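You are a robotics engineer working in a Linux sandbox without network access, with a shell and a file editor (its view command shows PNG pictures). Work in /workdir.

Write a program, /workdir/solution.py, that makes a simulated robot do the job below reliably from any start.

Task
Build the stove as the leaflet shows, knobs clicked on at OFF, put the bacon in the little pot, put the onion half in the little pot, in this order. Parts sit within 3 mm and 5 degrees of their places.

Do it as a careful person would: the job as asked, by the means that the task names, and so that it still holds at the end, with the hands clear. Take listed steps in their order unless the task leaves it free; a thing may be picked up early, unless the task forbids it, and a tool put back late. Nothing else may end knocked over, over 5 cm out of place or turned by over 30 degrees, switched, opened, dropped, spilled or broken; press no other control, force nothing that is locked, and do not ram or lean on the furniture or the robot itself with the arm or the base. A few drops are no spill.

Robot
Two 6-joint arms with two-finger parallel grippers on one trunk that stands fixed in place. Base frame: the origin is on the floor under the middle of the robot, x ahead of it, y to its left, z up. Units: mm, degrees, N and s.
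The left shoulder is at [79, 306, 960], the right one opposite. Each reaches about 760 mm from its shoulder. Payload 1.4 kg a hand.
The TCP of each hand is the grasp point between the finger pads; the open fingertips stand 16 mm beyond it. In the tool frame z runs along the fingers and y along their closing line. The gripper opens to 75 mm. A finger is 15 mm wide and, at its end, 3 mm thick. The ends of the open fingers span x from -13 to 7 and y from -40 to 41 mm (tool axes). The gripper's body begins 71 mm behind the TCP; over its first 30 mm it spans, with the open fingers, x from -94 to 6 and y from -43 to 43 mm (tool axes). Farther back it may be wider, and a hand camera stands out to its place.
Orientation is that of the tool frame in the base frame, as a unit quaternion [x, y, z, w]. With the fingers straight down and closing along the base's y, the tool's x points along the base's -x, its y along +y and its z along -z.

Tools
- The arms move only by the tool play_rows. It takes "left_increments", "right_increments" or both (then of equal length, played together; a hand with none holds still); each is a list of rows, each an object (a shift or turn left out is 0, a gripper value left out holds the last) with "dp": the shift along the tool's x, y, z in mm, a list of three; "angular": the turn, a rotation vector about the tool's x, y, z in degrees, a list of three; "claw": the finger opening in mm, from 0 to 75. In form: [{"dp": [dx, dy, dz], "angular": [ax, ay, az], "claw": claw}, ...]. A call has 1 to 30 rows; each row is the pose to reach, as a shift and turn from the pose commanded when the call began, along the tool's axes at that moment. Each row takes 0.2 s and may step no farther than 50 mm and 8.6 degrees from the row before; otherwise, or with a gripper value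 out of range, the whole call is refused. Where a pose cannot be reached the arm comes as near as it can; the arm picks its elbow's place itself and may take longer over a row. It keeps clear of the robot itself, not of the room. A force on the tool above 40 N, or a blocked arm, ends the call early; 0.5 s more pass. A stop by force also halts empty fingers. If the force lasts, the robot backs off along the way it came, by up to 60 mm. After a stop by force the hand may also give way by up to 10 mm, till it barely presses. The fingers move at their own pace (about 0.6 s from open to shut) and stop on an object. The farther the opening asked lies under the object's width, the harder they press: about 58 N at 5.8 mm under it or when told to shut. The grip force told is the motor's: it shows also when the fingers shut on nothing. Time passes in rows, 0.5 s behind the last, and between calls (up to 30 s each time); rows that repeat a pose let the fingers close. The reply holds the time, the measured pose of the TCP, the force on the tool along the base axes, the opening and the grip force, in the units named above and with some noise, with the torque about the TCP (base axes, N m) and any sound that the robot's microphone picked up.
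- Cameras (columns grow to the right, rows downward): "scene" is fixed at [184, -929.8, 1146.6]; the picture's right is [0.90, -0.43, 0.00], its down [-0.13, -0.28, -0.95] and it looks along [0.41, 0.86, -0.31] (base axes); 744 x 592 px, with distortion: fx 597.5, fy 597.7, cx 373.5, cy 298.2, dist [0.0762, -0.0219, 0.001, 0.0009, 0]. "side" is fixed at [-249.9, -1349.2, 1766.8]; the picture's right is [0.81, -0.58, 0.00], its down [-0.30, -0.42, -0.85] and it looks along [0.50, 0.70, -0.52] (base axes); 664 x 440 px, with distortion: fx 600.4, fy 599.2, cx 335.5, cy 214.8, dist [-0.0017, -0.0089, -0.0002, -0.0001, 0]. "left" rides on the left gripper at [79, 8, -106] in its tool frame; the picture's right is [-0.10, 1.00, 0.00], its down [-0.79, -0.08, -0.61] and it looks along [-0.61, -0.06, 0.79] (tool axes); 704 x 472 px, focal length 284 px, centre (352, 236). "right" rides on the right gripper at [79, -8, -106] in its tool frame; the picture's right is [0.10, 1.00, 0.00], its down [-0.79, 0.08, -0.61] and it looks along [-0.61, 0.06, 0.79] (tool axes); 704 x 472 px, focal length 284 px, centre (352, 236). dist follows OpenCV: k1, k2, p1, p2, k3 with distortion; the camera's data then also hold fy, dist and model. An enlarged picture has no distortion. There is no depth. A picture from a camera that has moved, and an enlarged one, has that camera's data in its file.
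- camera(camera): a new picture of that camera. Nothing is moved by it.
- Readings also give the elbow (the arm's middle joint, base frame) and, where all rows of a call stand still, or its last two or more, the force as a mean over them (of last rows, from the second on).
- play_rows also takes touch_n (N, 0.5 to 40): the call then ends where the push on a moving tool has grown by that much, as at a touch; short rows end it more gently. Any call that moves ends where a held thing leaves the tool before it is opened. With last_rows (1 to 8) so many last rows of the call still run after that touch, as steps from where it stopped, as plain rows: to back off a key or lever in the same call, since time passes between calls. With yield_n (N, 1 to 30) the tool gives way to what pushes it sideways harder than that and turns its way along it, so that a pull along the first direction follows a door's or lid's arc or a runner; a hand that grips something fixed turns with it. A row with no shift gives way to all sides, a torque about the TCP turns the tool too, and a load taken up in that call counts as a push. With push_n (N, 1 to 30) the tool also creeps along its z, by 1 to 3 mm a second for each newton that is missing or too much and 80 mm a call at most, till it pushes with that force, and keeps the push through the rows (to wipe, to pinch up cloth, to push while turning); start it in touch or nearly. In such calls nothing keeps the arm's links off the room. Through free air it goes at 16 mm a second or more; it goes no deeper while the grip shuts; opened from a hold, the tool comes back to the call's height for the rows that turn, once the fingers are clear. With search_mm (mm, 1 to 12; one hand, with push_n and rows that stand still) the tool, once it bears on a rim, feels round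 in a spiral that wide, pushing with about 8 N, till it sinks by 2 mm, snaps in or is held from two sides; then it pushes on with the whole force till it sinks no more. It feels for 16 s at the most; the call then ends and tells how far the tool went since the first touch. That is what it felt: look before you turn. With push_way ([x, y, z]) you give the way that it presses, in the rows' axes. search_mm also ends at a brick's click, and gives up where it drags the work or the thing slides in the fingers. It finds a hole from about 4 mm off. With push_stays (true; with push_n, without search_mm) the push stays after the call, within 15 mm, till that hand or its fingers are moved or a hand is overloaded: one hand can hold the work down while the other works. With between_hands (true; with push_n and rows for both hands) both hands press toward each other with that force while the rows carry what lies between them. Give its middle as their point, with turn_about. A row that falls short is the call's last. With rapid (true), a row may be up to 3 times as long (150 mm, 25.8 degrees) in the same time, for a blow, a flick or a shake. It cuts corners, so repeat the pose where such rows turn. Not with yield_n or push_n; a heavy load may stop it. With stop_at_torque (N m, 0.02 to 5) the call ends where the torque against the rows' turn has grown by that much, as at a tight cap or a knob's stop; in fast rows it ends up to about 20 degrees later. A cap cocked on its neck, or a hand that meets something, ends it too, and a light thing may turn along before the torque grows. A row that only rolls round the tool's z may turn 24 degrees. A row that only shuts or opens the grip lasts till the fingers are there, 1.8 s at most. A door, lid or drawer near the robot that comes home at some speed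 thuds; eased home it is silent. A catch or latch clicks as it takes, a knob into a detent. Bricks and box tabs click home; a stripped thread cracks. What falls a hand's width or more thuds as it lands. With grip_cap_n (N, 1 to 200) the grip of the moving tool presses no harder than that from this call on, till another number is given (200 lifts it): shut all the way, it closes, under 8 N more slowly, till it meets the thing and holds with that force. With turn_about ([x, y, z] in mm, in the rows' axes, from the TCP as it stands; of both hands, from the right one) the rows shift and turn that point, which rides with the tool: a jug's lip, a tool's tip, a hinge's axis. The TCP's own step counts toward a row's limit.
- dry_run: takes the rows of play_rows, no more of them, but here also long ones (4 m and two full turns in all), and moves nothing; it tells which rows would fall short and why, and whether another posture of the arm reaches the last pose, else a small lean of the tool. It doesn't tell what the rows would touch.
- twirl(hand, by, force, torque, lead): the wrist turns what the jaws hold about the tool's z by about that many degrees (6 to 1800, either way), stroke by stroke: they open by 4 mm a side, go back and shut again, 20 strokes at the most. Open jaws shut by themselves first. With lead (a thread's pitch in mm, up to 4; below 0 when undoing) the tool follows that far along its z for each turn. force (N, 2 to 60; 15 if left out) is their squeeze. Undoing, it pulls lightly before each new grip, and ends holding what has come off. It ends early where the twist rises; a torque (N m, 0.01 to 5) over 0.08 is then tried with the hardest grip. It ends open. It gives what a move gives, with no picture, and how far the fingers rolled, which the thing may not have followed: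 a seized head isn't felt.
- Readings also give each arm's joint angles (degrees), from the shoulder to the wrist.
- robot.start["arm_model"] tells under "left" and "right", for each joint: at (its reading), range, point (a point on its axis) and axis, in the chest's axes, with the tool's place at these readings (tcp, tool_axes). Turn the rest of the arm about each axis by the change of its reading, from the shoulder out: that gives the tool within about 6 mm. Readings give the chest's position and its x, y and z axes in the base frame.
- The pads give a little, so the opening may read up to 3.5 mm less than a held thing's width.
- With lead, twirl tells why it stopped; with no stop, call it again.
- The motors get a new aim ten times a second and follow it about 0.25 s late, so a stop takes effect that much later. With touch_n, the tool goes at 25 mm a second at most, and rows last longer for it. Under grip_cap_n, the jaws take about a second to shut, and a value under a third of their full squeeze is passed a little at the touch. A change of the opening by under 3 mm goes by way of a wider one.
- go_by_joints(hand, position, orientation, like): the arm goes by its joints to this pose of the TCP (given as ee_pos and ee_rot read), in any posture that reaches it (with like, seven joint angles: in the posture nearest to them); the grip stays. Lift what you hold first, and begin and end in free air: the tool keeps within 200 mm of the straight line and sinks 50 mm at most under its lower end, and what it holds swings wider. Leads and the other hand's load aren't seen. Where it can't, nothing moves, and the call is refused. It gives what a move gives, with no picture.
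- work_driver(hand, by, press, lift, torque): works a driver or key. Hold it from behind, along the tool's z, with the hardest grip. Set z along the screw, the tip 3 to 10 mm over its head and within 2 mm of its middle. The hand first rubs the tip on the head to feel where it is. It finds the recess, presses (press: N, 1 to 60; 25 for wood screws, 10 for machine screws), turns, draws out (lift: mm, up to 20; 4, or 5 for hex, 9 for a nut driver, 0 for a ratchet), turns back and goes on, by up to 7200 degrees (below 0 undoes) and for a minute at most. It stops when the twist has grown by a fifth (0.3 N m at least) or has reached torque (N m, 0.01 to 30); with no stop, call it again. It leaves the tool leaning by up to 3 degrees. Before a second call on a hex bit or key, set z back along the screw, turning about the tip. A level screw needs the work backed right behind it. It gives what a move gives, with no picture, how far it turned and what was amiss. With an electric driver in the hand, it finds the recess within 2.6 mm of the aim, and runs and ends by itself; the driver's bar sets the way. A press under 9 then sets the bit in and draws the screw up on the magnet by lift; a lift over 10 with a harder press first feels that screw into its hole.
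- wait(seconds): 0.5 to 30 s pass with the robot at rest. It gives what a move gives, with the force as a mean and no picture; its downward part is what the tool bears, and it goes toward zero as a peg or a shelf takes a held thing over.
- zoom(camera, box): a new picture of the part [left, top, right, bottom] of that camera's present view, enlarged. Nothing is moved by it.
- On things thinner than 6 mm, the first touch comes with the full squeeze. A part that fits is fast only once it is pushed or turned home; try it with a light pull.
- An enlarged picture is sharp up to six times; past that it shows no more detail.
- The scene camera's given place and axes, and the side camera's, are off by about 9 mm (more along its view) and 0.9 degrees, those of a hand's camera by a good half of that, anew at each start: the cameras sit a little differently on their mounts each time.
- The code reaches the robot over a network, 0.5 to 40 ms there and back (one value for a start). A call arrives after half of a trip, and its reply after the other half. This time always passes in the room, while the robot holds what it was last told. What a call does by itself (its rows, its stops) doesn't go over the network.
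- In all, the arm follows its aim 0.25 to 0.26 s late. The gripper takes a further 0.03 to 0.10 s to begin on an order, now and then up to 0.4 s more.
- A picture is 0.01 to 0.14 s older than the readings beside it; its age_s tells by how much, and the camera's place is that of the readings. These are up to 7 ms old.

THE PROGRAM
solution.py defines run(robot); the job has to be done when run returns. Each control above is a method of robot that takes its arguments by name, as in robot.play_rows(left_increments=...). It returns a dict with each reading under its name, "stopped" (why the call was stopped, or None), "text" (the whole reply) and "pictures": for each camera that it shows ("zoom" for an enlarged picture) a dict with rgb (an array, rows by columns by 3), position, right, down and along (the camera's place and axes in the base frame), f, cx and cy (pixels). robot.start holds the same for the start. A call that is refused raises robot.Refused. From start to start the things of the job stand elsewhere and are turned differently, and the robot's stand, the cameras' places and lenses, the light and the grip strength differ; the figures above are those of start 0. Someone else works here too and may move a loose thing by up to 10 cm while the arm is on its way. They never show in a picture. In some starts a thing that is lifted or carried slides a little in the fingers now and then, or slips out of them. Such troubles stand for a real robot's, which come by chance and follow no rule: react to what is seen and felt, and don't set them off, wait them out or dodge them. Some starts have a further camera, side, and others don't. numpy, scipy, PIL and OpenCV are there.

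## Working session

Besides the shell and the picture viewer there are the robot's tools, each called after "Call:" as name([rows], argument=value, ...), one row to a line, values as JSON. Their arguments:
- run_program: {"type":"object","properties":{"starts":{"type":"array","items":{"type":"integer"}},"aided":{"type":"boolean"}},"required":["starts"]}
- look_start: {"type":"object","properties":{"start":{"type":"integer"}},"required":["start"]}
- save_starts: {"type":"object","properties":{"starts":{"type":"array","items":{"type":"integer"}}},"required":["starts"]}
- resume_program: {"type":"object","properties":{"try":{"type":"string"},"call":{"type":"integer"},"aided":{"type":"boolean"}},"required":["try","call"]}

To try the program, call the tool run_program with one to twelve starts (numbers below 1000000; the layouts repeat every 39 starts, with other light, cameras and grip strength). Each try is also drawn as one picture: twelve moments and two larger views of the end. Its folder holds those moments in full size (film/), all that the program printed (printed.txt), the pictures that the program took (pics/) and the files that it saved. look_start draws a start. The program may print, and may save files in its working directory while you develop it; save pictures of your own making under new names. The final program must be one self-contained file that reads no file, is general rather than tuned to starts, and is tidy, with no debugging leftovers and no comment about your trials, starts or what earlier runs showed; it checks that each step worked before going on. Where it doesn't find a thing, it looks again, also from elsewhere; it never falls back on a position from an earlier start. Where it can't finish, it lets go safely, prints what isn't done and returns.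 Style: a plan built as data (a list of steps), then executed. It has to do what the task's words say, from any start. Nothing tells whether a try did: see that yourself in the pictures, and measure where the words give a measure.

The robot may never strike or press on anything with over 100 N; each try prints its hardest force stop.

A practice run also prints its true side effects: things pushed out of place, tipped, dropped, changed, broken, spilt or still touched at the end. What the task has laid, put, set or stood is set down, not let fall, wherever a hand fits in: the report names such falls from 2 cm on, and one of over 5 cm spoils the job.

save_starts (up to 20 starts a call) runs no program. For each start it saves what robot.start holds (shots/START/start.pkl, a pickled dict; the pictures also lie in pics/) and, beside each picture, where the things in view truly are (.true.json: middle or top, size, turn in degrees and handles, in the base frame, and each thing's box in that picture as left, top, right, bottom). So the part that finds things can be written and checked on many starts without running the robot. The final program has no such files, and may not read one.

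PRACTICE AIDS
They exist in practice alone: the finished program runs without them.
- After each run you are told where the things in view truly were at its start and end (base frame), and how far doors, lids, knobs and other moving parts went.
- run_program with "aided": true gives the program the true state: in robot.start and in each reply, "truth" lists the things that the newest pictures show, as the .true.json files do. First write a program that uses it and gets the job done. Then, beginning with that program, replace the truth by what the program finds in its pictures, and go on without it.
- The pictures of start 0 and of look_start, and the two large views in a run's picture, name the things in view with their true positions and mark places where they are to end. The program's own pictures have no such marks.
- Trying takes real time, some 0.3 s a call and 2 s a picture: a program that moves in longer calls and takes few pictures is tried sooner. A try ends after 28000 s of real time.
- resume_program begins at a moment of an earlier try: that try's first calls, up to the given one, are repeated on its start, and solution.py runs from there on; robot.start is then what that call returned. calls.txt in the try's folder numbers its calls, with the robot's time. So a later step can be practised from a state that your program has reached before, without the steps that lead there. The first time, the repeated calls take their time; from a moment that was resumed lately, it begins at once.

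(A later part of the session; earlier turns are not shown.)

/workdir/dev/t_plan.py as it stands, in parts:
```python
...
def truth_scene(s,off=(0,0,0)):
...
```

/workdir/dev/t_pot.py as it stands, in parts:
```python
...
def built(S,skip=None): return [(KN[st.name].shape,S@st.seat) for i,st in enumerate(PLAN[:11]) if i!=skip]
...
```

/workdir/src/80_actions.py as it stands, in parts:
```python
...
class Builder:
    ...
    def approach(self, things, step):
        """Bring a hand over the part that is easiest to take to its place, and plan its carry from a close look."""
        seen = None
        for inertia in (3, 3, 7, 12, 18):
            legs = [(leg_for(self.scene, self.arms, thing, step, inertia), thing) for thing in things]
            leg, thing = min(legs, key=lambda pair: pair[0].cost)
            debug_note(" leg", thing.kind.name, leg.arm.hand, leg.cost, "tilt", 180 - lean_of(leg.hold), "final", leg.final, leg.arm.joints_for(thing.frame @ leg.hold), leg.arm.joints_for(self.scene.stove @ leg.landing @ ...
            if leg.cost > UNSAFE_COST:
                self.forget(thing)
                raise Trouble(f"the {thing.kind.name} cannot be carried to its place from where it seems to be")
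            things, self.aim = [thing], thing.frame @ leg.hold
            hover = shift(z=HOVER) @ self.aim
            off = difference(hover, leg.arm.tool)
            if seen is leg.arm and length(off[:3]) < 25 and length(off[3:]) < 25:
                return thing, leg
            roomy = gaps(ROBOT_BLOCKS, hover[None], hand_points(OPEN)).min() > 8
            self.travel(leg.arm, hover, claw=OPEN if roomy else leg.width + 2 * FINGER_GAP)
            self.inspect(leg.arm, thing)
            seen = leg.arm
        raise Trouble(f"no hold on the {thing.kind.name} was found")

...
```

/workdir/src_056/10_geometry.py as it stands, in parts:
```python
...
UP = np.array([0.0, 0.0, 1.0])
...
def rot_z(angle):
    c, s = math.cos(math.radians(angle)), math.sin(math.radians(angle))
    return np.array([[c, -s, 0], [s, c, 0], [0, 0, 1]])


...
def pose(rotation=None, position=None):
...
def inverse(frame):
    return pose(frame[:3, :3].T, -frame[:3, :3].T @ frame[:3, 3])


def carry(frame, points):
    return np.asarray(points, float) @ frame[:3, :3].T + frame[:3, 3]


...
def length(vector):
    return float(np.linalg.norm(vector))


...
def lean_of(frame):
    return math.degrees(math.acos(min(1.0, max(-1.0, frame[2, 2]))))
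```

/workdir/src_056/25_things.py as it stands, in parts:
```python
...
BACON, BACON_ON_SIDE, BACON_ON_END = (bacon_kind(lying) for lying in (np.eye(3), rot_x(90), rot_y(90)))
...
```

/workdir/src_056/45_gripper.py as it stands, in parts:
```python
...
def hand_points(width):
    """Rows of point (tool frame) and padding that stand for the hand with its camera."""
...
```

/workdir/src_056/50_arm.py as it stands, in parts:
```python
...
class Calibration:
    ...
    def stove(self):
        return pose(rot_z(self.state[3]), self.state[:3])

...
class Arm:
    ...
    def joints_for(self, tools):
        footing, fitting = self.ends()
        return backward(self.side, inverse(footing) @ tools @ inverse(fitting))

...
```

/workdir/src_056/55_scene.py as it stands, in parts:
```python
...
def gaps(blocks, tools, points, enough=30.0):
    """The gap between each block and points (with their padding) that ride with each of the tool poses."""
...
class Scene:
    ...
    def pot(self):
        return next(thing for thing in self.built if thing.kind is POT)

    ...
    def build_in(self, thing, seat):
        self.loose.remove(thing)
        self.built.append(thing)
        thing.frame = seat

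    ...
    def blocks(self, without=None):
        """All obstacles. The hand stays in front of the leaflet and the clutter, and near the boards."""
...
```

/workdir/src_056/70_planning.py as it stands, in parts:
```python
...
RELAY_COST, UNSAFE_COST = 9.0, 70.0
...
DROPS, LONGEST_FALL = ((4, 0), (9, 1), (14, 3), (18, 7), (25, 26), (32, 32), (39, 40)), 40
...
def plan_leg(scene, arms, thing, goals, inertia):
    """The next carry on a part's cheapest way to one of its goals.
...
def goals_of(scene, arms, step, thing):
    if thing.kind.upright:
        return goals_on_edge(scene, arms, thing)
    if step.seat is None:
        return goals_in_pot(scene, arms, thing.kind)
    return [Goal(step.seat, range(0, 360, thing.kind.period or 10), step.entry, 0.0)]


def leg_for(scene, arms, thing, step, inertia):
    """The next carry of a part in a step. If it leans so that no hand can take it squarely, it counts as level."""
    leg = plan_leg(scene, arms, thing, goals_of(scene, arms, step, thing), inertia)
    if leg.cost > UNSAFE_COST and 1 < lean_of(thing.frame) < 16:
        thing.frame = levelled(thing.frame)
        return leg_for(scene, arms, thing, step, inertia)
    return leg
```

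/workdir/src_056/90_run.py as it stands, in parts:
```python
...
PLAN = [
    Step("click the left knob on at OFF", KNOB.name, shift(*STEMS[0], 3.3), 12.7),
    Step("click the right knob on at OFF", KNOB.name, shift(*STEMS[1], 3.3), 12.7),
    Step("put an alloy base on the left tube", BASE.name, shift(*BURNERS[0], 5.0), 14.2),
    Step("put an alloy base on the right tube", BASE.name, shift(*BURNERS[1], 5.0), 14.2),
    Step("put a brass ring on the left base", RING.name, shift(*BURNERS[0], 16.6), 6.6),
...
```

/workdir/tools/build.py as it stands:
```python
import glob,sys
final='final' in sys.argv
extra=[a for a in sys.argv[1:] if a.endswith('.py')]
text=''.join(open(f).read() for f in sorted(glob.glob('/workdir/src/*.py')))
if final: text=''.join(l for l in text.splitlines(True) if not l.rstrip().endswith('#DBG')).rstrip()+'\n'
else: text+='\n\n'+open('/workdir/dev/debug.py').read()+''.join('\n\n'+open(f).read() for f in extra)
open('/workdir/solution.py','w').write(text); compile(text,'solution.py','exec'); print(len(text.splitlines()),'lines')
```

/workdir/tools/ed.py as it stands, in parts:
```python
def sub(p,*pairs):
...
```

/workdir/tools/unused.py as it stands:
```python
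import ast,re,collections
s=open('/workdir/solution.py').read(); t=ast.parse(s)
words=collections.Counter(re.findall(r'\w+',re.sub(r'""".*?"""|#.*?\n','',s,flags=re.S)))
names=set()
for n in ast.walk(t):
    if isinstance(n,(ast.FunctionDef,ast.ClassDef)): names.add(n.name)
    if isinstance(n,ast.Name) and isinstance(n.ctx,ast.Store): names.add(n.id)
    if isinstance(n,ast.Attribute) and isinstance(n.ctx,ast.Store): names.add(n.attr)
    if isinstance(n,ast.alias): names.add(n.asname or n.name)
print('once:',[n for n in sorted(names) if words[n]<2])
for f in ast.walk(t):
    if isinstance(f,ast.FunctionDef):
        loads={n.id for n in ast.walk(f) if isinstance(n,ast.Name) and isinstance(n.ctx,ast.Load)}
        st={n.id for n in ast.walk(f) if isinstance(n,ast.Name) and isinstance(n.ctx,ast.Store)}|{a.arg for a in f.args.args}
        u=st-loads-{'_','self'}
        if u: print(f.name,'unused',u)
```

```bash
cd /workdir; cat > dev/t_onion.py <<'EOF'
exec(open('/workdir/dev/t_plan.py').read().split("if __name__")[0])
import inspect
SRC=open('/workdir/src/70_planning.py').read()
def setup(s,dx,at,yaw):
    scene,arms=truth_scene(s,(dx,0,0))
    for step in PLAN[:11]:
        t=[t for t in scene.loose if t.kind.name==step.name][0]; scene.build_in(t,step.seat.copy())
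    b=[t for t in scene.loose if t.kind.name=='bacon'][0]; b.kind=BACON
    P=scene.stove@scene.pot.frame; scene.build_in(b,inverse(scene.stove)@pose(rot_z(yaw),P[:3,3]+[*at,4]))
    return scene,arms
def show(scene,arms):
    t=scene.loose[0]; goals=goals_of(scene,arms,PLAN[12],t); leg=plan_leg(scene,arms,t,goals,3)
    g=[g for g in goals if length((g.seat-leg.landing)[:3,3])<.01 and abs(lean_of(g.seat)-lean_of(leg.landing))<1]
    bl=scene.blocks(t); b=scene.stove@leg.landing@leg.hold; gap=gaps(bl,b[None],hand_points(leg.width+8)).min()
    bac=scene.built[-1]; d=length((carry(leg.landing,UP*14)-bac.frame[:3,3])[:2])
    return '%s%s cost %.0f goal %.0f gap %.1f elbow %.0f lean %.0f low %.0f @%.0f,%.0f d %.0f'%(leg.arm.hand[0],'' if leg.final else '>',leg.cost,g[0].cost if g else -1,gap,leg.arm.joints_for(b)[2],lean_of(leg.landing),carry(leg.landing,UP*14)[2]-14-53.9,*(scene.stove[:3,:3]@(carry(leg.landing,UP*14)-scene.pot.frame[:3,3]))[:2],d)
if __name__=='__main__':
  s=int(sys.argv[1])
  for dx in (0,8,16):
    for at,yaw in (((7,-29),26),((3,-28),27),((-5,-25),46),((5,-18),30),((-15,-20),0),((0,0),0)):
        print(s,dx,at,show(*setup(s,dx,at,yaw)),flush=True)
EOF
export OMP_NUM_THREADS=1 OPENBLAS_NUM_THREADS=1; (timeout 500 python dev/t_onion.py 29 > /tmp/o29.txt 2>&1 &); timeout 500 python dev/t_onion.py 0; sleep 5; cat /tmp/o29.txt
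```

```text
0 0 (7, -29) r cost 36 goal 24 gap 2.9 elbow 49 lean 18 low 24 @29,8 d 43
0 0 (3, -28) r cost 31 goal 19 gap 2.9 elbow 49 lean 18 low 24 @29,8 d 44
0 0 (-5, -25) r cost 26 goal 14 gap 2.9 elbow 49 lean 18 low 24 @29,8 d 47
0 0 (5, -18) r cost 57 goal 39 gap 1.7 elbow 50 lean 18 low 38 @8,29 d 47
0 0 (-15, -20) r cost 26 goal 14 gap 2.9 elbow 49 lean 18 low 24 @29,8 d 52
0 0 (0, 0) r cost 26 goal 14 gap 2.9 elbow 49 lean 18 low 24 @29,8 d 30
0 8 (7, -29) r cost 49 goal 33 gap 1.9 elbow 48 lean 18 low 31 @21,21 d 52
0 8 (3, -28) r cost 48 goal 38 gap 3.1 elbow 50 lean 18 low 31 @29,8 d 44
0 8 (-5, -25) r cost 43 goal 33 gap 3.1 elbow 50 lean 18 low 31 @29,8 d 47
0 8 (5, -18) r cost 61 goal 39 gap 1.5 elbow 50 lean 18 low 38 @8,29 d 47
0 8 (-15, -20) r cost 43 goal 33 gap 3.1 elbow 50 lean 18 low 31 @29,8 d 52
0 8 (0, 0) r cost 43 goal 33 gap 3.1 elbow 50 lean 18 low 31 @29,8 d 30
0 16 (7, -29) r cost 51 goal 39 gap 2.6 elbow 48 lean 18 low 38 @21,21 d 52
0 16 (3, -28) r cost 50 goal 38 gap 2.6 elbow 51 lean 18 low 31 @29,8 d 44
0 16 (-5, -25) r cost 45 goal 33 gap 2.6 elbow 51 lean 18 low 31 @29,8 d 47
0 16 (5, -18) r cost 63 goal 51 gap 2.6 elbow 48 lean 18 low 38 @21,21 d 42
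0 16 (-15, -20) r cost 45 goal 33 gap 2.6 elbow 51 lean 18 low 31 @29,8 d 52
0 16 (0, 0) r cost 45 goal 33 gap 2.6 elbow 51 lean 18 low 31 @29,8 d 30
29 0 (7, -29) r cost 36 goal 24 gap 2.9 elbow 49 lean 18 low 24 @29,8 d 43
29 0 (3, -28) r cost 31 goal 19 gap 2.9 elbow 49 lean 18 low 24 @29,8 d 44
29 0 (-5, -25) r cost 26 goal 14 gap 2.9 elbow 49 lean 18 low 24 @29,8 d 47
29 0 (5, -18) r cost 57 goal 39 gap 1.7 elbow 50 lean 18 low 38 @8,29 d 47
29 0 (-15, -20) r cost 26 goal 14 gap 2.9 elbow 49 lean 18 low 24 @29,8 d 52
29 0 (0, 0) r cost 26 goal 14 gap 2.9 elbow 49 lean 18 low 24 @29,8 d 30
29 8 (7, -29) r cost 49 goal 33 gap 1.9 elbow 48 lean 18 low 31 @21,21 d 52
29 8 (3, -28) r cost 48 goal 38 gap 3.1 elbow 50 lean 18 low 31 @29,8 d 44
29 8 (-5, -25) r cost 43 goal 33 gap 3.1 elbow 50 lean 18 low 31 @29,8 d 47
29 8 (5, -18) r cost 61 goal 39 gap 1.5 elbow 50 lean 18 low 38 @8,29 d 47
29 8 (-15, -20) r cost 43 goal 33 gap 3.1 elbow 50 lean 18 low 31 @29,8 d 52
29 8 (0, 0) r cost 43 goal 33 gap 3.1 elbow 50 lean 18 low 31 @29,8 d 30
29 16 (7, -29) r cost 51 goal 39 gap 2.6 elbow 48 lean 18 low 38 @21,21 d 52
29 16 (3, -28) r cost 50 goal 38 gap 2.6 elbow 52 lean 18 low 31 @29,8 d 44
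29 16 (-5, -25) r cost 45 goal 33 gap 2.6 elbow 52 lean 18 low 31 @29,8 d 47
29 16 (5, -18) r cost 63 goal 51 gap 2.6 elbow 48 lean 18 low 38 @21,21 d 42
29 16 (-15, -20) r cost 45 goal 33 gap 2.6 elbow 52 lean 18 low 31 @29,8 d 52
29 16 (0, 0) r cost 45 goal 33 gap 2.6 elbow 52 lean 18 low 31 @29,8 d 30
```

```bash
cd /workdir/tools && python - <<'EOF'
from ed import sub
sub('70_planning.py',
 ('''def leg_for(scene, arms, thing, step, inertia):''','''def is_unsafe(leg, step):
    """Whether a carry costs too much to be tried. What a fall into the pot may cost does not count toward that."""
    return leg.cost > UNSAFE_COST + (DROPS[-1][1] if step.seat is None else 0)


def leg_for(scene, arms, thing, step, inertia):'''),
 ("    if leg.cost > UNSAFE_COST and 1 <","    if is_unsafe(leg, step) and 1 <"))
sub('80_actions.py',("            if leg.cost > UNSAFE_COST:","            if is_unsafe(leg, step):"))
EOF
cd /workdir; python tools/build.py final; python tools/unused.py; awk 'length>120' solution.py | wc -l; diff final_056.py solution.py; python tools/build.py
```

```text
2293 lines
once: ['run']
colour_match unused {'total'}
0
1708a1709,1713
> def is_unsafe(leg, step):
>     """Whether a carry costs too much to be tried. What a fall into the pot may cost does not count toward that."""
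>     return leg.cost > UNSAFE_COST + (DROPS[-1][1] if step.seat is None else 0)
> 
> 
1712c1717
<     if leg.cost > UNSAFE_COST and 1 < lean_of(thing.frame) < 16:
---
>     if is_unsafe(leg, step) and 1 < lean_of(thing.frame) < 16:
1945c1950
<         """Find how the held part sits in the hand."""
---
>         """Find how the held part sits in the hand. Which way a knob points shows well only in an enlarged picture."""
1946a1952,1953
>         if arm.held.kind is KNOB:
>             view = arm.look(carry(arm.tool @ arm.grip, UP * KNOB.height / 2), 2 * KNOB.radius + 50)
1979c1986
<             if leg.cost > UNSAFE_COST:
---
>             if is_unsafe(leg, step):
2372 lines
```

```bash
cd /workdir && python tools/build.py final && cp solution.py final_058.py && wc -l solution.py && python tools/unused.py; awk 'length>120' solution.py | wc -l; grep -n "DBG\|truth\|pickle\|open(" solution.py | head; diff final_056.py solution.py
```

```text
2293 lines
2293 solution.py
once: ['run']
colour_match unused {'total'}
0
1708a1709,1713
> def is_unsafe(leg, step):
>     """Whether a carry costs too much to be tried. What a fall into the pot may cost does not count toward that."""
>     return leg.cost > UNSAFE_COST + (DROPS[-1][1] if step.seat is None else 0)
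> 
> 
1712c1717
<     if leg.cost > UNSAFE_COST and 1 < lean_of(thing.frame) < 16:
---
>     if is_unsafe(leg, step) and 1 < lean_of(thing.frame) < 16:
1945c1950
<         """Find how the held part sits in the hand."""
---
>         """Find how the held part sits in the hand. Which way a knob points shows well only in an enlarged picture."""
1946a1952,1953
>         if arm.held.kind is KNOB:
>             view = arm.look(carry(arm.tool @ arm.grip, UP * KNOB.height / 2), 2 * KNOB.radius + 50)
1979c1986
<             if leg.cost > UNSAFE_COST:
---
>             if is_unsafe(leg, step):
```

Call:
run_program(starts=[570,571,572,573,574,575,576,577,578,579,580,581])

```text
start 570: the program ran to its end; ended at 553 s after 276 calls; force stops 0; side effects: none; picture: runs/058_start570/film.png
truly, at the start (base frame, mm): table stove middle [485.0, 125.0, 775.0], turned -90.0 degrees; alloy ring base middle [304.0, 325.0, 758.0], turned -104.0 degrees; brass flame ring middle [530.0, 355.0, 755.0], turned -90.0 degrees; black flame cover middle [299.0, 33.0, 747.0], turned -40.0 degrees; pan support middle [324.0, 575.0, 771.0], turned -152.0 degrees; alloy ring base middle [294.0, 206.0, 749.0], turned -42.0 degrees; brass flame ring middle [311.0, -95.0, 755.0], turned 132.0 degrees; black flame cover middle [316.0, -278.0, 756.0], turned -157.0 degrees; pan support middle [520.0, 498.0, 774.0], turned -45.0 degrees; little pot middle [551.0, -267.0, 777.0], turned 72.0 degrees; stove knob middle [339.0, -177.0, 762.0], turned -19.0 degrees; stove knob middle [413.0, -206.0, 762.0], turned 46.0 degrees; bacon middle [387.0, -357.0, 758.0], turned 26.0 degrees; little pot top [551.0, -267.0, 753.0], turned -108.0 degrees; onion half middle [411.0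, -281.0, 763.0], turned -90.0 degrees; stove grate board middle [450.0, 440.0, 759.0], turned -90.0 degrees
truly, at the end (base frame, mm): table stove middle [485.0, 125.0, 775.0], turned -90.0 degrees; alloy ring base middle [513.0, 43.0, 806.0], turned 176.0 degrees; brass flame ring middle [513.0, 44.0, 815.0], turned -120.0 degrees; black flame cover middle [513.0, 206.0, 823.0], turned 0.0 degrees; pan support middle [513.0, 207.0, 817.0], turned 90.0 degrees; alloy ring base middle [512.0, 207.0, 806.0], turned -11.0 degrees; brass flame ring middle [513.0, 206.0, 815.0], turned 171.0 degrees; black flame cover middle [512.0, 43.0, 823.0], turned -118.0 degrees; pan support middle [513.0, 43.0, 817.0], turned -90.0 degrees; little pot middle [512.0, 43.0, 870.0], turned 91.0 degrees; stove knob middle [409.0, 170.0, 809.0], turned -90.0 degrees; stove knob middle [409.0, 80.0, 809.0], turned -90.0 degrees; bacon middle [491.0, 23.0, 859.0], turned 41.0 degrees; little pot top [512.0, 43.0, 846.0], turned -89.0 degrees; onion half middle [525.0, 56.0, 860.0], turned -50.0 degrees; stove grate board middle [450.0, 440.0, 759.0], turned -90.0 degrees
the left arm did not get there: stopped in row 10 (left hand): the held thing left the tool; the commanded pose is now the measured one
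the right arm did not get there: stopped in row 11 (right hand): the held thing left the tool; the commanded pose is now the measured one

start 571: the program ran to its end; ended at 777 s after 370 calls; force stops 0; side effects: none; picture: runs/058_start571/film.png
truly, at the start (base frame, mm): table stove middle [483.0, 199.0, 775.0], turned 3.0 degrees; alloy ring base middle [349.0, 365.0, 757.0], turned 78.0 degrees; brass flame ring middle [609.0, 396.0, 755.0], turned -61.0 degrees; black flame cover middle [581.0, -42.0, 756.0], turned 37.0 degrees; pan support middle [362.0, 606.0, 771.0], turned 28.0 degrees; alloy ring base middle [500.0, 372.0, 758.0], turned 178.0 degrees; brass flame ring middle [376.0, -10.0, 755.0], turned -62.0 degrees; black flame cover middle [409.0, -203.0, 756.0], turned 131.0 degrees; pan support middle [564.0, 607.0, 774.0], turned -142.0 degrees; little pot middle [565.0, -181.0, 777.0], turned -93.0 degrees; stove knob middle [330.0, -133.0, 759.0], turned 145.0 degrees; stove knob middle [402.0, -108.0, 762.0], turned -140.0 degrees; bacon middle [317.0, -197.0, 758.0], turned 105.0 degrees; little pot top [565.0, -181.0, 753.0], turned 87.0 degrees; onion half middle [439.0, -303.0, 754.0], turned -124.0 degrees; little pot board middle [499.0, -130.0, 759.0], turned -93.0 degrees
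truly, at the end (base frame, mm): table stove middle [483.0, 199.0, 775.0], turned 3.0 degrees; alloy ring base middle [400.0, 223.0, 806.0], turned 30.0 degrees; brass flame ring middle [563.0, 231.0, 815.0], turned -81.0 degrees; black flame cover middle [562.0, 231.0, 823.0], turned 46.0 degrees; pan support middle [400.0, 224.0, 817.0], turned -87.0 degrees; alloy ring base middle [564.0, 231.0, 806.0], turned 158.0 degrees; brass flame ring middle [401.0, 223.0, 815.0], turned -43.0 degrees; black flame cover middle [401.0, 222.0, 823.0], turned 170.0 degrees; pan support middle [564.0, 231.0, 817.0], turned -178.0 degrees; little pot middle [564.0, 231.0, 870.0], turned -177.0 degrees; stove knob middle [441.0, 121.0, 809.0], turned 4.0 degrees; stove knob middle [531.0, 125.0, 809.0], turned 4.0 degrees; bacon middle [536.0, 237.0, 859.0], turned 172.0 degrees; little pot top [564.0, 231.0, 846.0], turned 3.0 degrees; onion half middle [583.0, 226.0, 860.0], turned -83.0 degrees; stove grate board middle [504.0, 492.0, 759.0], turned -88.0 degrees
the fingers did not get round the black cover
the little pot is not where it was
the little pot does not sit right

start 572: the program ran to its end; ended at 756 s after 365 calls; force stops 0; side effects: none; picture: runs/058_start572/film.png
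truly, at the start (base frame, mm): table stove middle [535.0, 225.0, 775.0], turned -90.0 degrees; alloy ring base middle [357.0, 207.0, 749.0], turned -156.0 degrees; brass flame ring middle [417.0, 466.0, 755.0], turned -100.0 degrees; black flame cover middle [423.0, 14.0, 756.0], turned 166.0 degrees; pan support middle [404.0, 611.0, 774.0], turned -48.0 degrees; alloy ring base middle [354.0, 336.0, 749.0], turned -22.0 degrees; brass flame ring middle [327.0, -267.0, 746.0], turned 170.0 degrees; black flame cover middle [562.0, 2.0, 756.0], turned -90.0 degrees; pan support middle [562.0, 602.0, 774.0], turned -48.0 degrees; little pot middle [568.0, -138.0, 777.0], turned -90.0 degrees; stove knob middle [406.0, -68.0, 762.0], turned -75.0 degrees; stove knob middle [470.0, -64.0, 762.0], turned -137.0 degrees; bacon middle [391.0, -262.0, 753.0], turned -81.0 degrees; little pot top [568.0, -138.0, 753.0], turned 90.0 degrees; onion half middle [440.0, -155.0, 763.0], turned -63.0 degrees; little pot board middle [500.0, -90.0, 759.0], turned -90.0 degrees
truly, at the end (base frame, mm): table stove middle [535.0, 225.0, 775.0], turned -90.0 degrees; alloy ring base middle [563.0, 307.0, 806.0], turned -127.0 degrees; brass flame ring middle [563.0, 306.0, 815.0], turned -131.0 degrees; black flame cover middle [563.0, 306.0, 823.0], turned -144.0 degrees; pan support middle [563.0, 308.0, 817.0], turned -89.0 degrees; alloy ring base middle [564.0, 143.0, 806.0], turned -43.0 degrees; brass flame ring middle [564.0, 143.0, 815.0], turned -139.0 degrees; black flame cover middle [564.0, 143.0, 823.0], turned -80.0 degrees; pan support middle [563.0, 144.0, 817.0], turned -90.0 degrees; little pot middle [563.0, 143.0, 870.0], turned -89.0 degrees; stove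 knob middle [459.0, 180.0, 809.0], turned -89.0 degrees; stove knob middle [459.0, 270.0, 809.0], turned -90.0 degrees; bacon middle [535.0, 150.0, 859.0], turned -20.0 degrees; little pot top [563.0, 143.0, 846.0], turned 91.0 degrees; onion half middle [582.0, 138.0, 860.0], turned -32.0 degrees; stove grate board middle [489.0, 548.0, 759.0], turned -93.0 degrees
the knob is not where it was
the little pot does not sit right
the little pot does not sit right
the fingers did not get round the bacon

start 573: the program ran to its end; ended at 629 s after 309 calls; force stops 0; side effects: none; picture: runs/058_start573/film.png
truly, at the start (base frame, mm): table stove middle [554.0, 76.0, 775.0], turned -89.0 degrees; alloy ring base middle [494.0, 317.0, 758.0], turned -136.0 degrees; brass flame ring middle [370.0, 238.0, 746.0], turned 137.0 degrees; black flame cover middle [470.0, -148.0, 756.0], turned -90.0 degrees; pan support middle [363.0, 475.0, 774.0], turned -135.0 degrees; alloy ring base middle [360.0, 45.0, 749.0], turned -30.0 degrees; brass flame ring middle [341.0, 156.0, 746.0], turned 88.0 degrees; black flame cover middle [360.0, -50.0, 747.0], turned -123.0 degrees; pan support middle [565.0, 462.0, 774.0], turned -43.0 degrees; little pot middle [568.0, -288.0, 777.0], turned -90.0 degrees; stove knob middle [330.0, -248.0, 759.0], turned 4.0 degrees; stove knob middle [421.0, -218.0, 762.0], turned 130.0 degrees; bacon middle [341.0, -432.0, 753.0], turned 68.0 degrees; little pot top [568.0, -288.0, 753.0], turned 90.0 degrees; onion half middle [422.0, -337.0, 763.0], turned -121.0 degrees; little pot board middle [500.0, -240.0, 759.0], turned -90.0 degrees
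truly, at the end (base frame, mm): table stove middle [554.0, 76.0, 775.0], turned -89.0 degrees; alloy ring base middle [580.0, 159.0, 806.0], turned -162.0 degrees; brass flame ring middle [580.0, 158.0, 815.0], turned 168.0 degrees; black flame cover middle [580.0, 158.0, 823.0], turned -30.0 degrees; pan support middle [583.0, -4.0, 817.0], turned -179.0 degrees; alloy ring base middle [583.0, -5.0, 806.0], turned -51.0 degrees; brass flame ring middle [584.0, -4.0, 815.0], turned 77.0 degrees; black flame cover middle [583.0, -5.0, 823.0], turned -154.0 degrees; pan support middle [580.0, 160.0, 817.0], turned -89.0 degrees; little pot middle [583.0, -5.0, 870.0], turned -88.0 degrees; stove knob middle [479.0, 30.0, 809.0], turned -88.0 degrees; stove knob middle [477.0, 120.0, 809.0], turned -89.0 degrees; bacon middle [555.0, -12.0, 859.0], turned 112.0 degrees; little pot top [583.0, -5.0, 846.0], turned 92.0 degrees; onion half middle [597.0, 0.0, 860.0], turned -101.0 degrees; stove grate board middle [497.0, 401.0, 759.0], turned -88.0 degrees
the alloy base is not where it was
the little pot does not sit right

start 574: the program ran to its end; ended at 599 s after 288 calls; force stops 0; side effects: none; picture: runs/058_start574/film.png
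truly, at the start (base frame, mm): table stove middle [485.0, 125.0, 775.0], turned -90.0 degrees; alloy ring base middle [319.0, 315.0, 758.0], turned 9.0 degrees; brass flame ring middle [509.0, 341.0, 755.0], turned -177.0 degrees; black flame cover middle [426.0, -106.0, 756.0], turned -90.0 degrees; pan support middle [323.0, 552.0, 772.0], turned -166.0 degrees; alloy ring base middle [358.0, 399.0, 758.0], turned -164.0 degrees; brass flame ring middle [312.0, -105.0, 755.0], turned -1.0 degrees; black flame cover middle [303.0, 160.0, 747.0], turned 108.0 degrees; pan support middle [520.0, 498.0, 774.0], turned -45.0 degrees; little pot middle [524.0, -245.0, 777.0], turned -90.0 degrees; stove knob middle [279.0, -208.0, 753.0], turned 32.0 degrees; stove knob middle [375.0, -168.0, 762.0], turned 8.0 degrees; bacon middle [306.0, -296.0, 762.0], turned -157.0 degrees; little pot top [524.0, -245.0, 753.0], turned 90.0 degrees; onion half middle [408.0, -249.0, 763.0], turned -39.0 degrees; little pot board middle [456.0, -197.0, 759.0], turned -90.0 degrees
truly, at the end (base frame, mm): table stove middle [485.0, 125.0, 775.0], turned -90.0 degrees; alloy ring base middle [513.0, 207.0, 806.0], turned -11.0 degrees; brass flame ring middle [512.0, 44.0, 815.0], turned 163.0 degrees; black flame cover middle [513.0, 207.0, 823.0], turned -50.0 degrees; pan support middle [512.0, 207.0, 817.0], turned 90.0 degrees; alloy ring base middle [513.0, 44.0, 806.0], turned 155.0 degrees; brass flame ring middle [513.0, 206.0, 815.0], turned 40.0 degrees; black flame cover middle [512.0, 43.0, 823.0], turned 88.0 degrees; pan support middle [512.0, 44.0, 817.0], turned -90.0 degrees; little pot middle [514.0, 42.0, 870.0], turned -89.0 degrees; stove knob middle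 [409.0, 80.0, 809.0], turned -91.0 degrees; stove knob middle [409.0, 170.0, 809.0], turned -89.0 degrees; bacon middle [518.0, 24.0, 859.0], turned -149.0 degrees; little pot top [514.0, 42.0, 846.0], turned 91.0 degrees; onion half middle [518.0, 69.0, 860.0], turned 41.0 degrees; stove grate board middle [450.0, 440.0, 759.0], turned -90.0 degrees
the little pot does not sit right

start 575: the program ran to its end; ended at 802 s after 379 calls; force stops 0; side effects: bacon was let fall 3 cm into its place; picture: runs/058_start575/film.png
truly, at the start (base frame, mm): table stove middle [635.0, 75.0, 775.0], turned -90.0 degrees; alloy ring base middle [450.0, 326.0, 758.0], turned -7.0 degrees; brass flame ring middle [579.0, 300.0, 755.0], turned 20.0 degrees; black flame cover middle [543.0, -151.0, 756.0], turned 177.0 degrees; pan support middle [494.0, 527.0, 772.0], turned 85.0 degrees; alloy ring base middle [477.0, 226.0, 749.0], turned -2.0 degrees; brass flame ring middle [469.0, 12.0, 746.0], turned 96.0 degrees; black flame cover middle [433.0, -161.0, 753.0], turned -103.0 degrees; pan support middle [670.0, 448.0, 774.0], turned -45.0 degrees; little pot middle [673.0, -291.0, 777.0], turned -89.0 degrees; stove knob middle [402.0, -262.0, 753.0], turned 65.0 degrees; stove knob middle [531.0, -241.0, 762.0], turned -50.0 degrees; bacon middle [491.0, -392.0, 758.0], turned -13.0 degrees; little pot top [673.0, -291.0, 753.0], turned 91.0 degrees; onion half middle [562.0, -361.0, 763.0], turned -38.0 degrees; stove grate board middle [600.0, 390.0, 759.0], turned -90.0 degrees
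truly, at the end (base frame, mm): table stove middle [635.0, 75.0, 775.0], turned -90.0 degrees; alloy ring base middle [663.0, 157.0, 806.0], turned -28.0 degrees; brass flame ring middle [662.0, 158.0, 815.0], turned 10.0 degrees; black flame cover middle [662.0, 157.0, 823.0], turned -174.0 degrees; pan support middle [663.0, 158.0, 817.0], turned 0.0 degrees; alloy ring base middle [663.0, -6.0, 806.0], turned -34.0 degrees; brass flame ring middle [662.0, -7.0, 815.0], turned 94.0 degrees; black flame cover middle [662.0, -6.0, 823.0], turned -74.0 degrees; pan support middle [663.0, -6.0, 817.0], turned -90.0 degrees; little pot middle [661.0, -7.0, 870.0], turned -90.0 degrees; stove knob middle [559.0, 30.0, 809.0], turned -90.0 degrees; stove knob middle [559.0, 120.0, 809.0], turned -89.0 degrees; bacon middle [657.0, -32.0, 859.0], turned 49.0 degrees; little pot top [661.0, -7.0, 846.0], turned 90.0 degrees; onion half middle [692.0, 15.0, 861.0], turned -15.0 degrees; stove grate board middle [600.0, 390.0, 759.0], turned -90.0 degrees
the knob is not where it was

start 576: the program ran to its end; ended at 580 s after 275 calls; force stops 0; side effects: none; picture: runs/058_start576/film.png
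truly, at the start (base frame, mm): table stove middle [535.0, 125.0, 775.0], turned -90.0 degrees; alloy ring base middle [318.0, 136.0, 749.0], turned 49.0 degrees; brass flame ring middle [556.0, 341.0, 755.0], turned 19.0 degrees; black flame cover middle [484.0, -111.0, 756.0], turned 84.0 degrees; pan support middle [382.0, 500.0, 774.0], turned 117.0 degrees; alloy ring base middle [358.0, 248.0, 749.0], turned -35.0 degrees; brass flame ring middle [360.0, 20.0, 746.0], turned -32.0 degrees; black flame cover middle [581.0, -161.0, 756.0], turned 85.0 degrees; pan support middle [570.0, 498.0, 774.0], turned -45.0 degrees; little pot middle [571.0, -341.0, 774.0], turned 65.0 degrees; stove knob middle [357.0, -143.0, 762.0], turned -162.0 degrees; stove knob middle [514.0, -182.0, 762.0], turned -82.0 degrees; bacon middle [362.0, -315.0, 762.0], turned -131.0 degrees; little pot top [571.0, -337.0, 751.0], turned -115.0 degrees; onion half middle [426.0, -236.0, 763.0], turned -116.0 degrees; little pot board middle [500.0, -190.0, 759.0], turned -90.0 degrees
truly, at the end (base frame, mm): table stove middle [535.0, 125.0, 775.0], turned -90.0 degrees; alloy ring base middle [563.0, 206.0, 806.0], turned 80.0 degrees; brass flame ring middle [562.0, 43.0, 815.0], turned 9.0 degrees; black flame cover middle [562.0, 206.0, 823.0], turned 114.0 degrees; pan support middle [562.0, 207.0, 817.0], turned 0.0 degrees; alloy ring base middle [563.0, 43.0, 806.0], turned -64.0 degrees; brass flame ring middle [562.0, 206.0, 815.0], turned -1.0 degrees; black flame cover middle [562.0, 42.0, 823.0], turned 115.0 degrees; pan support middle [563.0, 44.0, 817.0], turned -90.0 degrees; little pot middle [562.0, 42.0, 870.0], turned 90.0 degrees; stove knob middle [459.0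, 170.0, 809.0], turned -91.0 degrees; stove knob middle [459.0, 80.0, 809.0], turned -90.0 degrees; bacon middle [565.0, 66.0, 859.0], turned -130.0 degrees; little pot top [562.0, 42.0, 846.0], turned -90.0 degrees; onion half middle [583.0, 21.0, 860.0], turned -98.0 degrees; stove grate board middle [500.0, 440.0, 759.0], turned -90.0 degrees

start 577: the program ran to its end; ended at 757 s after 359 calls; force stops 0; side effects: none; picture: runs/058_start577/film.png
truly, at the start (base frame, mm): table stove middle [538.0, 223.0, 775.0], turned -90.0 degrees; alloy ring base middle [370.0, 310.0, 749.0], turned 163.0 degrees; brass flame ring middle [580.0, 455.0, 755.0], turned -90.0 degrees; black flame cover middle [361.0, 200.0, 747.0], turned 53.0 degrees; pan support middle [371.0, 585.0, 774.0], turned -3.0 degrees; alloy ring base middle [477.0, 455.0, 758.0], turned -90.0 degrees; brass flame ring middle [354.0, 15.0, 755.0], turned 135.0 degrees; black flame cover middle [458.0, -7.0, 756.0], turned 86.0 degrees; pan support middle [570.0, 598.0, 774.0], turned -45.0 degrees; little pot middle [585.0, -186.0, 777.0], turned 94.0 degrees; stove knob middle [318.0, -65.0, 753.0], turned 10.0 degrees; stove knob middle [433.0, -83.0, 762.0], turned 112.0 degrees; bacon middle [341.0, -204.0, 762.0], turned 179.0 degrees; little pot top [585.0, -186.0, 753.0], turned -86.0 degrees; onion half middle [390.0, -273.0, 754.0], turned 107.0 degrees; little pot board middle [500.0, -90.0, 759.0], turned -90.0 degrees
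truly, at the end (base frame, mm): table stove middle [538.0, 223.0, 775.0], turned -90.0 degrees; alloy ring base middle [566.0, 305.0, 806.0], turned 162.0 degrees; brass flame ring middle [567.0, 305.0, 815.0], turned -100.0 degrees; black flame cover middle [566.0, 141.0, 823.0], turned 53.0 degrees; pan support middle [565.0, 305.0, 817.0], turned -90.0 degrees; alloy ring base middle [565.0, 141.0, 806.0], turned -131.0 degrees; brass flame ring middle [566.0, 141.0, 815.0], turned 145.0 degrees; black flame cover middle [567.0, 304.0, 823.0], turned 124.0 degrees; pan support middle [566.0, 142.0, 817.0], turned -91.0 degrees; little pot middle [565.0, 141.0, 870.0], turned 90.0 degrees; stove knob middle [462.0, 178.0, 809.0], turned -88.0 degrees; stove knob middle [462.0, 268.0, 809.0], turned -91.0 degrees; bacon middle [586.0, 134.0, 859.0], turned -110.0 degrees; little pot top [565.0, 141.0, 846.0], turned -90.0 degrees; onion half middle [548.0, 144.0, 860.0], turned 157.0 degrees; stove grate board middle [500.0, 540.0, 759.0], turned -90.0 degrees
the little pot does not sit right
the onion half cannot be carried to its place from where it seems to be

start 578: the program ran to its end; ended at 699 s after 332 calls; force stops 0; side effects: none; picture: runs/058_start578/film.png
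truly, at the start (base frame, mm): table stove middle [435.0, 275.0, 775.0], turned -90.0 degrees; alloy ring base middle [222.0, 530.0, 755.0], turned -52.0 degrees; brass flame ring middle [283.0, 430.0, 746.0], turned 103.0 degrees; black flame cover middle [370.0, 52.0, 756.0], turned -90.0 degrees; pan support middle [293.0, 677.0, 774.0], turned -98.0 degrees; alloy ring base middle [449.0, 509.0, 758.0], turned 133.0 degrees; brass flame ring middle [241.0, 240.0, 746.0], turned -96.0 degrees; black flame cover middle [260.0, 73.0, 756.0], turned -156.0 degrees; pan support middle [461.0, 677.0, 774.0], turned -17.0 degrees; little pot middle [485.0, -182.0, 775.0], turned 175.0 degrees; stove knob middle [218.0, -96.0, 753.0], turned 94.0 degrees; stove knob middle [343.0, -28.0, 762.0], turned -90.0 degrees; bacon middle [299.0, -213.0, 753.0], turned 119.0 degrees; little pot top [485.0, -179.0, 752.0], turned -5.0 degrees; onion half middle [312.0, -101.0, 763.0], turned -48.0 degrees; stove grate board middle [400.0, 590.0, 759.0], turned -90.0 degrees
truly, at the end (base frame, mm): table stove middle [435.0, 275.0, 775.0], turned -90.0 degrees; alloy ring base middle [462.0, 193.0, 806.0], turned -71.0 degrees; brass flame ring middle [462.0, 357.0, 815.0], turned 34.0 degrees; black flame cover middle [462.0, 192.0, 823.0], turned -69.0 degrees; pan support middle [463.0, 358.0, 817.0], turned -90.0 degrees; alloy ring base middle [462.0, 357.0, 806.0], turned 114.0 degrees; brass flame ring middle [462.0, 192.0, 815.0], turned -76.0 degrees; black flame cover middle [462.0, 357.0, 823.0], turned -84.0 degrees; pan support middle [462.0, 194.0, 817.0], turned -90.0 degrees; little pot middle [462.0, 194.0, 870.0], turned -90.0 degrees; stove knob middle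 [359.0, 230.0, 809.0], turned -91.0 degrees; stove knob middle [359.0, 320.0, 809.0], turned -91.0 degrees; bacon middle [487.0, 186.0, 859.0], turned 169.0 degrees; little pot top [462.0, 194.0, 846.0], turned 90.0 degrees; onion half middle [434.0, 203.0, 860.0], turned 61.0 degrees; stove grate board middle [400.0, 590.0, 759.0], turned -90.0 degrees
the left arm did not get there: out of reach
the alloy base cannot be carried to its place from where it seems to be
the little pot does not sit right

start 579: the program ran to its end; ended at 539 s after 281 calls; force stops 0; side effects: none; picture: runs/058_start579/film.png
truly, at the start (base frame, mm): table stove middle [485.0, 225.0, 775.0], turned -90.0 degrees; alloy ring base middle [305.0, 376.0, 749.0], turned 13.0 degrees; brass flame ring middle [555.0, 459.0, 755.0], turned 99.0 degrees; black flame cover middle [367.0, -286.0, 747.0], turned -5.0 degrees; pan support middle [349.0, 612.0, 774.0], turned -45.0 degrees; alloy ring base middle [325.0, 266.0, 749.0], turned 71.0 degrees; brass flame ring middle [315.0, 114.0, 746.0], turned 138.0 degrees; black flame cover middle [500.0, -10.0, 756.0], turned -102.0 degrees; pan support middle [507.0, 612.0, 774.0], turned -45.0 degrees; little pot middle [518.0, -138.0, 777.0], turned -90.0 degrees; stove knob middle [280.0, -104.0, 759.0], turned -115.0 degrees; stove knob middle [388.0, -28.0, 762.0], turned -4.0 degrees; bacon middle [283.0, -165.0, 761.0], turned 151.0 degrees; little pot top [518.0, -138.0, 753.0], turned 90.0 degrees; onion half middle [412.0, -149.0, 763.0], turned 123.0 degrees; stove grate board middle [437.0, 554.0, 759.0], turned -90.0 degrees
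truly, at the end (base frame, mm): table stove middle [485.0, 225.0, 775.0], turned -90.0 degrees; alloy ring base middle [512.0, 307.0, 806.0], turned 14.0 degrees; brass flame ring middle [513.0, 144.0, 815.0], turned 71.0 degrees; black flame cover middle [513.0, 143.0, 823.0], turned 56.0 degrees; pan support middle [512.0, 307.0, 817.0], turned -180.0 degrees; alloy ring base middle [513.0, 143.0, 806.0], turned 52.0 degrees; brass flame ring middle [512.0, 307.0, 815.0], turned 180.0 degrees; black flame cover middle [512.0, 307.0, 823.0], turned -61.0 degrees; pan support middle [513.0, 144.0, 817.0], turned -90.0 degrees; little pot middle [513.0, 143.0, 870.0], turned -90.0 degrees; stove knob middle [409.0, 180.0, 809.0], turned -90.0 degrees; stove knob middle [409.0, 270.0, 809.0], turned -90.0 degrees; bacon middle [533.0, 159.0, 859.0], turned -63.0 degrees; little pot top [513.0, 143.0, 846.0], turned 90.0 degrees; onion half middle [520.0, 115.0, 860.0], turned 103.0 degrees; stove grate board middle [437.0, 554.0, 759.0], turned -90.0 degrees

start 580: the program ran to its end; ended at 536 s after 269 calls; force stops 0; side effects: none; picture: runs/058_start580/film.png
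truly, at the start (base frame, mm): table stove middle [435.0, 275.0, 775.0], turned -90.0 degrees; alloy ring base middle [269.0, 345.0, 749.0], turned -109.0 degrees; brass flame ring middle [414.0, 581.0, 755.0], turned 82.0 degrees; black flame cover middle [344.0, 48.0, 756.0], turned 46.0 degrees; pan support middle [264.0, 672.0, 774.0], turned -111.0 degrees; alloy ring base middle [271.0, 511.0, 758.0], turned 60.0 degrees; brass flame ring middle [265.0, 142.0, 746.0], turned -25.0 degrees; black flame cover middle [519.0, 37.0, 756.0], turned -153.0 degrees; pan support middle [445.0, 713.0, 774.0], turned -165.0 degrees; little pot middle [472.0, -102.0, 777.0], turned -93.0 degrees; stove knob middle [218.0, 8.0, 753.0], turned 47.0 degrees; stove knob middle [349.0, -37.0, 762.0], turned -93.0 degrees; bacon middle [312.0, -149.0, 762.0], turned -45.0 degrees; little pot top [472.0, -102.0, 753.0], turned 87.0 degrees; onion half middle [346.0, -89.0, 763.0], turned 92.0 degrees; stove grate board middle [390.0, 593.0, 759.0], turned -90.0 degrees
truly, at the end (base frame, mm): table stove middle [435.0, 275.0, 775.0], turned -90.0 degrees; alloy ring base middle [463.0, 193.0, 806.0], turned 151.0 degrees; brass flame ring middle [463.0, 193.0, 815.0], turned 32.0 degrees; black flame cover middle [462.0, 193.0, 823.0], turned 66.0 degrees; pan support middle [463.0, 358.0, 817.0], turned -90.0 degrees; alloy ring base middle [463.0, 356.0, 806.0], turned -9.0 degrees; brass flame ring middle [463.0, 357.0, 815.0], turned 55.0 degrees; black flame cover middle [463.0, 357.0, 823.0], turned -112.0 degrees; pan support middle [463.0, 194.0, 817.0], turned 89.0 degrees; little pot middle [463.0, 193.0, 870.0], turned -90.0 degrees; stove knob middle [359.0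, 230.0, 809.0], turned -90.0 degrees; stove knob middle [359.0, 320.0, 809.0], turned -91.0 degrees; bacon middle [439.0, 199.0, 859.0], turned -21.0 degrees; little pot top [463.0, 193.0, 846.0], turned 90.0 degrees; onion half middle [493.0, 185.0, 860.0], turned 142.0 degrees; stove grate board middle [390.0, 593.0, 759.0], turned -90.0 degrees

start 581: the program ran to its end; ended at 534 s after 254 calls; force stops 0; side effects: none; picture: runs/058_start581/film.png
truly, at the start (base frame, mm): table stove middle [485.0, 175.0, 775.0], turned -90.0 degrees; alloy ring base middle [275.0, 359.0, 755.0], turned 127.0 degrees; brass flame ring middle [428.0, 390.0, 755.0], turned 78.0 degrees; black flame cover middle [303.0, 93.0, 747.0], turned 75.0 degrees; pan support middle [331.0, 590.0, 773.0], turned 71.0 degrees; alloy ring base middle [289.0, 264.0, 749.0], turned 165.0 degrees; brass flame ring middle [408.0, -41.0, 755.0], turned -30.0 degrees; black flame cover middle [318.0, -11.0, 756.0], turned 115.0 degrees; pan support middle [520.0, 548.0, 774.0], turned -45.0 degrees; little pot middle [530.0, -280.0, 776.0], turned -114.0 degrees; stove knob middle [271.0, -116.0, 753.0], turned -39.0 degrees; stove knob middle [417.0, -133.0, 762.0], turned -96.0 degrees; bacon middle [310.0, -218.0, 762.0], turned -156.0 degrees; little pot top [530.0, -276.0, 752.0], turned 66.0 degrees; onion half middle [305.0, -329.0, 754.0], turned -86.0 degrees; stove grate board middle [450.0, 490.0, 759.0], turned -90.0 degrees
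truly, at the end (base frame, mm): table stove middle [485.0, 175.0, 775.0], turned -90.0 degrees; alloy ring base middle [513.0, 94.0, 806.0], turned -43.0 degrees; brass flame ring middle [513.0, 93.0, 815.0], turned 58.0 degrees; black flame cover middle [513.0, 93.0, 823.0], turned 105.0 degrees; pan support middle [513.0, 258.0, 817.0], turned 0.0 degrees; alloy ring base middle [513.0, 257.0, 806.0], turned -144.0 degrees; brass flame ring middle [513.0, 256.0, 815.0], turned -22.0 degrees; black flame cover middle [513.0, 256.0, 823.0], turned 155.0 degrees; pan support middle [512.0, 94.0, 817.0], turned -90.0 degrees; little pot middle [514.0, 92.0, 870.0], turned -90.0 degrees; stove knob middle [409.0, 130.0, 809.0], turned -90.0 degrees; stove knob middle [409.0, 220.0, 809.0], turned -90.0 degrees; bacon middle [519.0, 69.0, 859.0], turned -160.0 degrees; little pot top [514.0, 92.0, 846.0], turned 90.0 degrees; onion half middle [533.0, 112.0, 860.0], turned -107.0 degrees; stove grate board middle [450.0, 490.0, 759.0], turned -90.0 degrees
```

```bash
cd /workdir && ls runs/058_start570 && ls tools dev && cat runs/058_start571/printed.txt | head -20
```

```text
calls.txt
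film
film.png
pics
printed.txt
solution.py
dev:
__pycache__
armerr.pkl
ba.py
debug.py
exp.py
finger.pkl
inject.py
kin.py
load.py
load_old.py
par1.pkl
par2.pkl
par3.pkl
shapes0.py
sheet555.py
t2.py
t_197.py
t_197b.py
t_arm.py
t_ba.py
t_ba2.py
t_ba3.py
t_bac.py
t_band.py
t_bias.py
t_blk2.py
t_blk3.py
t_blk4.py
t_blk5.py
t_block.py
t_board.py
t_cal2.py
t_calls.py
t_cand.py
t_check.py
t_col.py
t_col2.py
t_dry.py
t_find.py
t_fing.py
t_fit.py
t_fits.py
t_flip0.py
t_flip1.py
t_flip2.py
t_flip3.py
t_flip4.py
t_flip5.py
t_flip6.py
t_flip7.py
t_flip8.py
t_follow.py
t_food2.py
t_food3.py
t_food4.py
t_food5.py
t_foodgap.py
t_foodpath.py
t_gamma.py
t_hand.py
t_hand2.py
t_hand3.py
t_hand4.py
t_hand5.py
t_hand6.py
t_inhand.py
t_j3.py
t_j4.py
t_knob1.py
t_lead.py
t_margin.py
t_meet.py
t_mem.py
t_nom.py
t_nudge.py
t_nudge2.py
t_offline_pot.py
t_onion.py
t_plan.py
t_plan_old.py
t_plan_pot.py
t_pot.py
t_pot2.py
t_pot3.py
t_potbias.py
t_potbias2.py
t_potbias3.py
t_potbias4.py
t_potchecks.py
t_potchk.py
t_potchk2.py
t_potchk3.py
t_potchk4.py
t_potchk5.py
t_potchk6.py
t_potchk7.py
t_potchk8.py
t_potdeep.py
t_potdeep2.py
t_potdeep3.py
t_potmodel.py
t_potmove.py
t_potslide.py
t_probes.py
t_reg.py
t_reg2.py
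t_seated.py
t_show.py
t_sliplist.py
t_slippos.py
t_still.py
t_supyaw.py
t_survey.py
t_sv.py
t_trans.py
t_view.py
t_x.py
t_yaw.py
x_dry.py
x_fine.py
x_flip.py
x_flip2.py
x_knob.py
x_pot.py
x_probe.py
x_survey.py

tools:
acc.py
build.py
dbg.sh
ed.py
endchk.py
foodlow.py
land.py
lay.py
mont.py
plot.py
potacc.py
scores.py
slides.py
slides2.py
stat.py
takes.py
unused.py
the fingers did not get round the black cover
the little pot is not where it was
the little pot does not sit right
```

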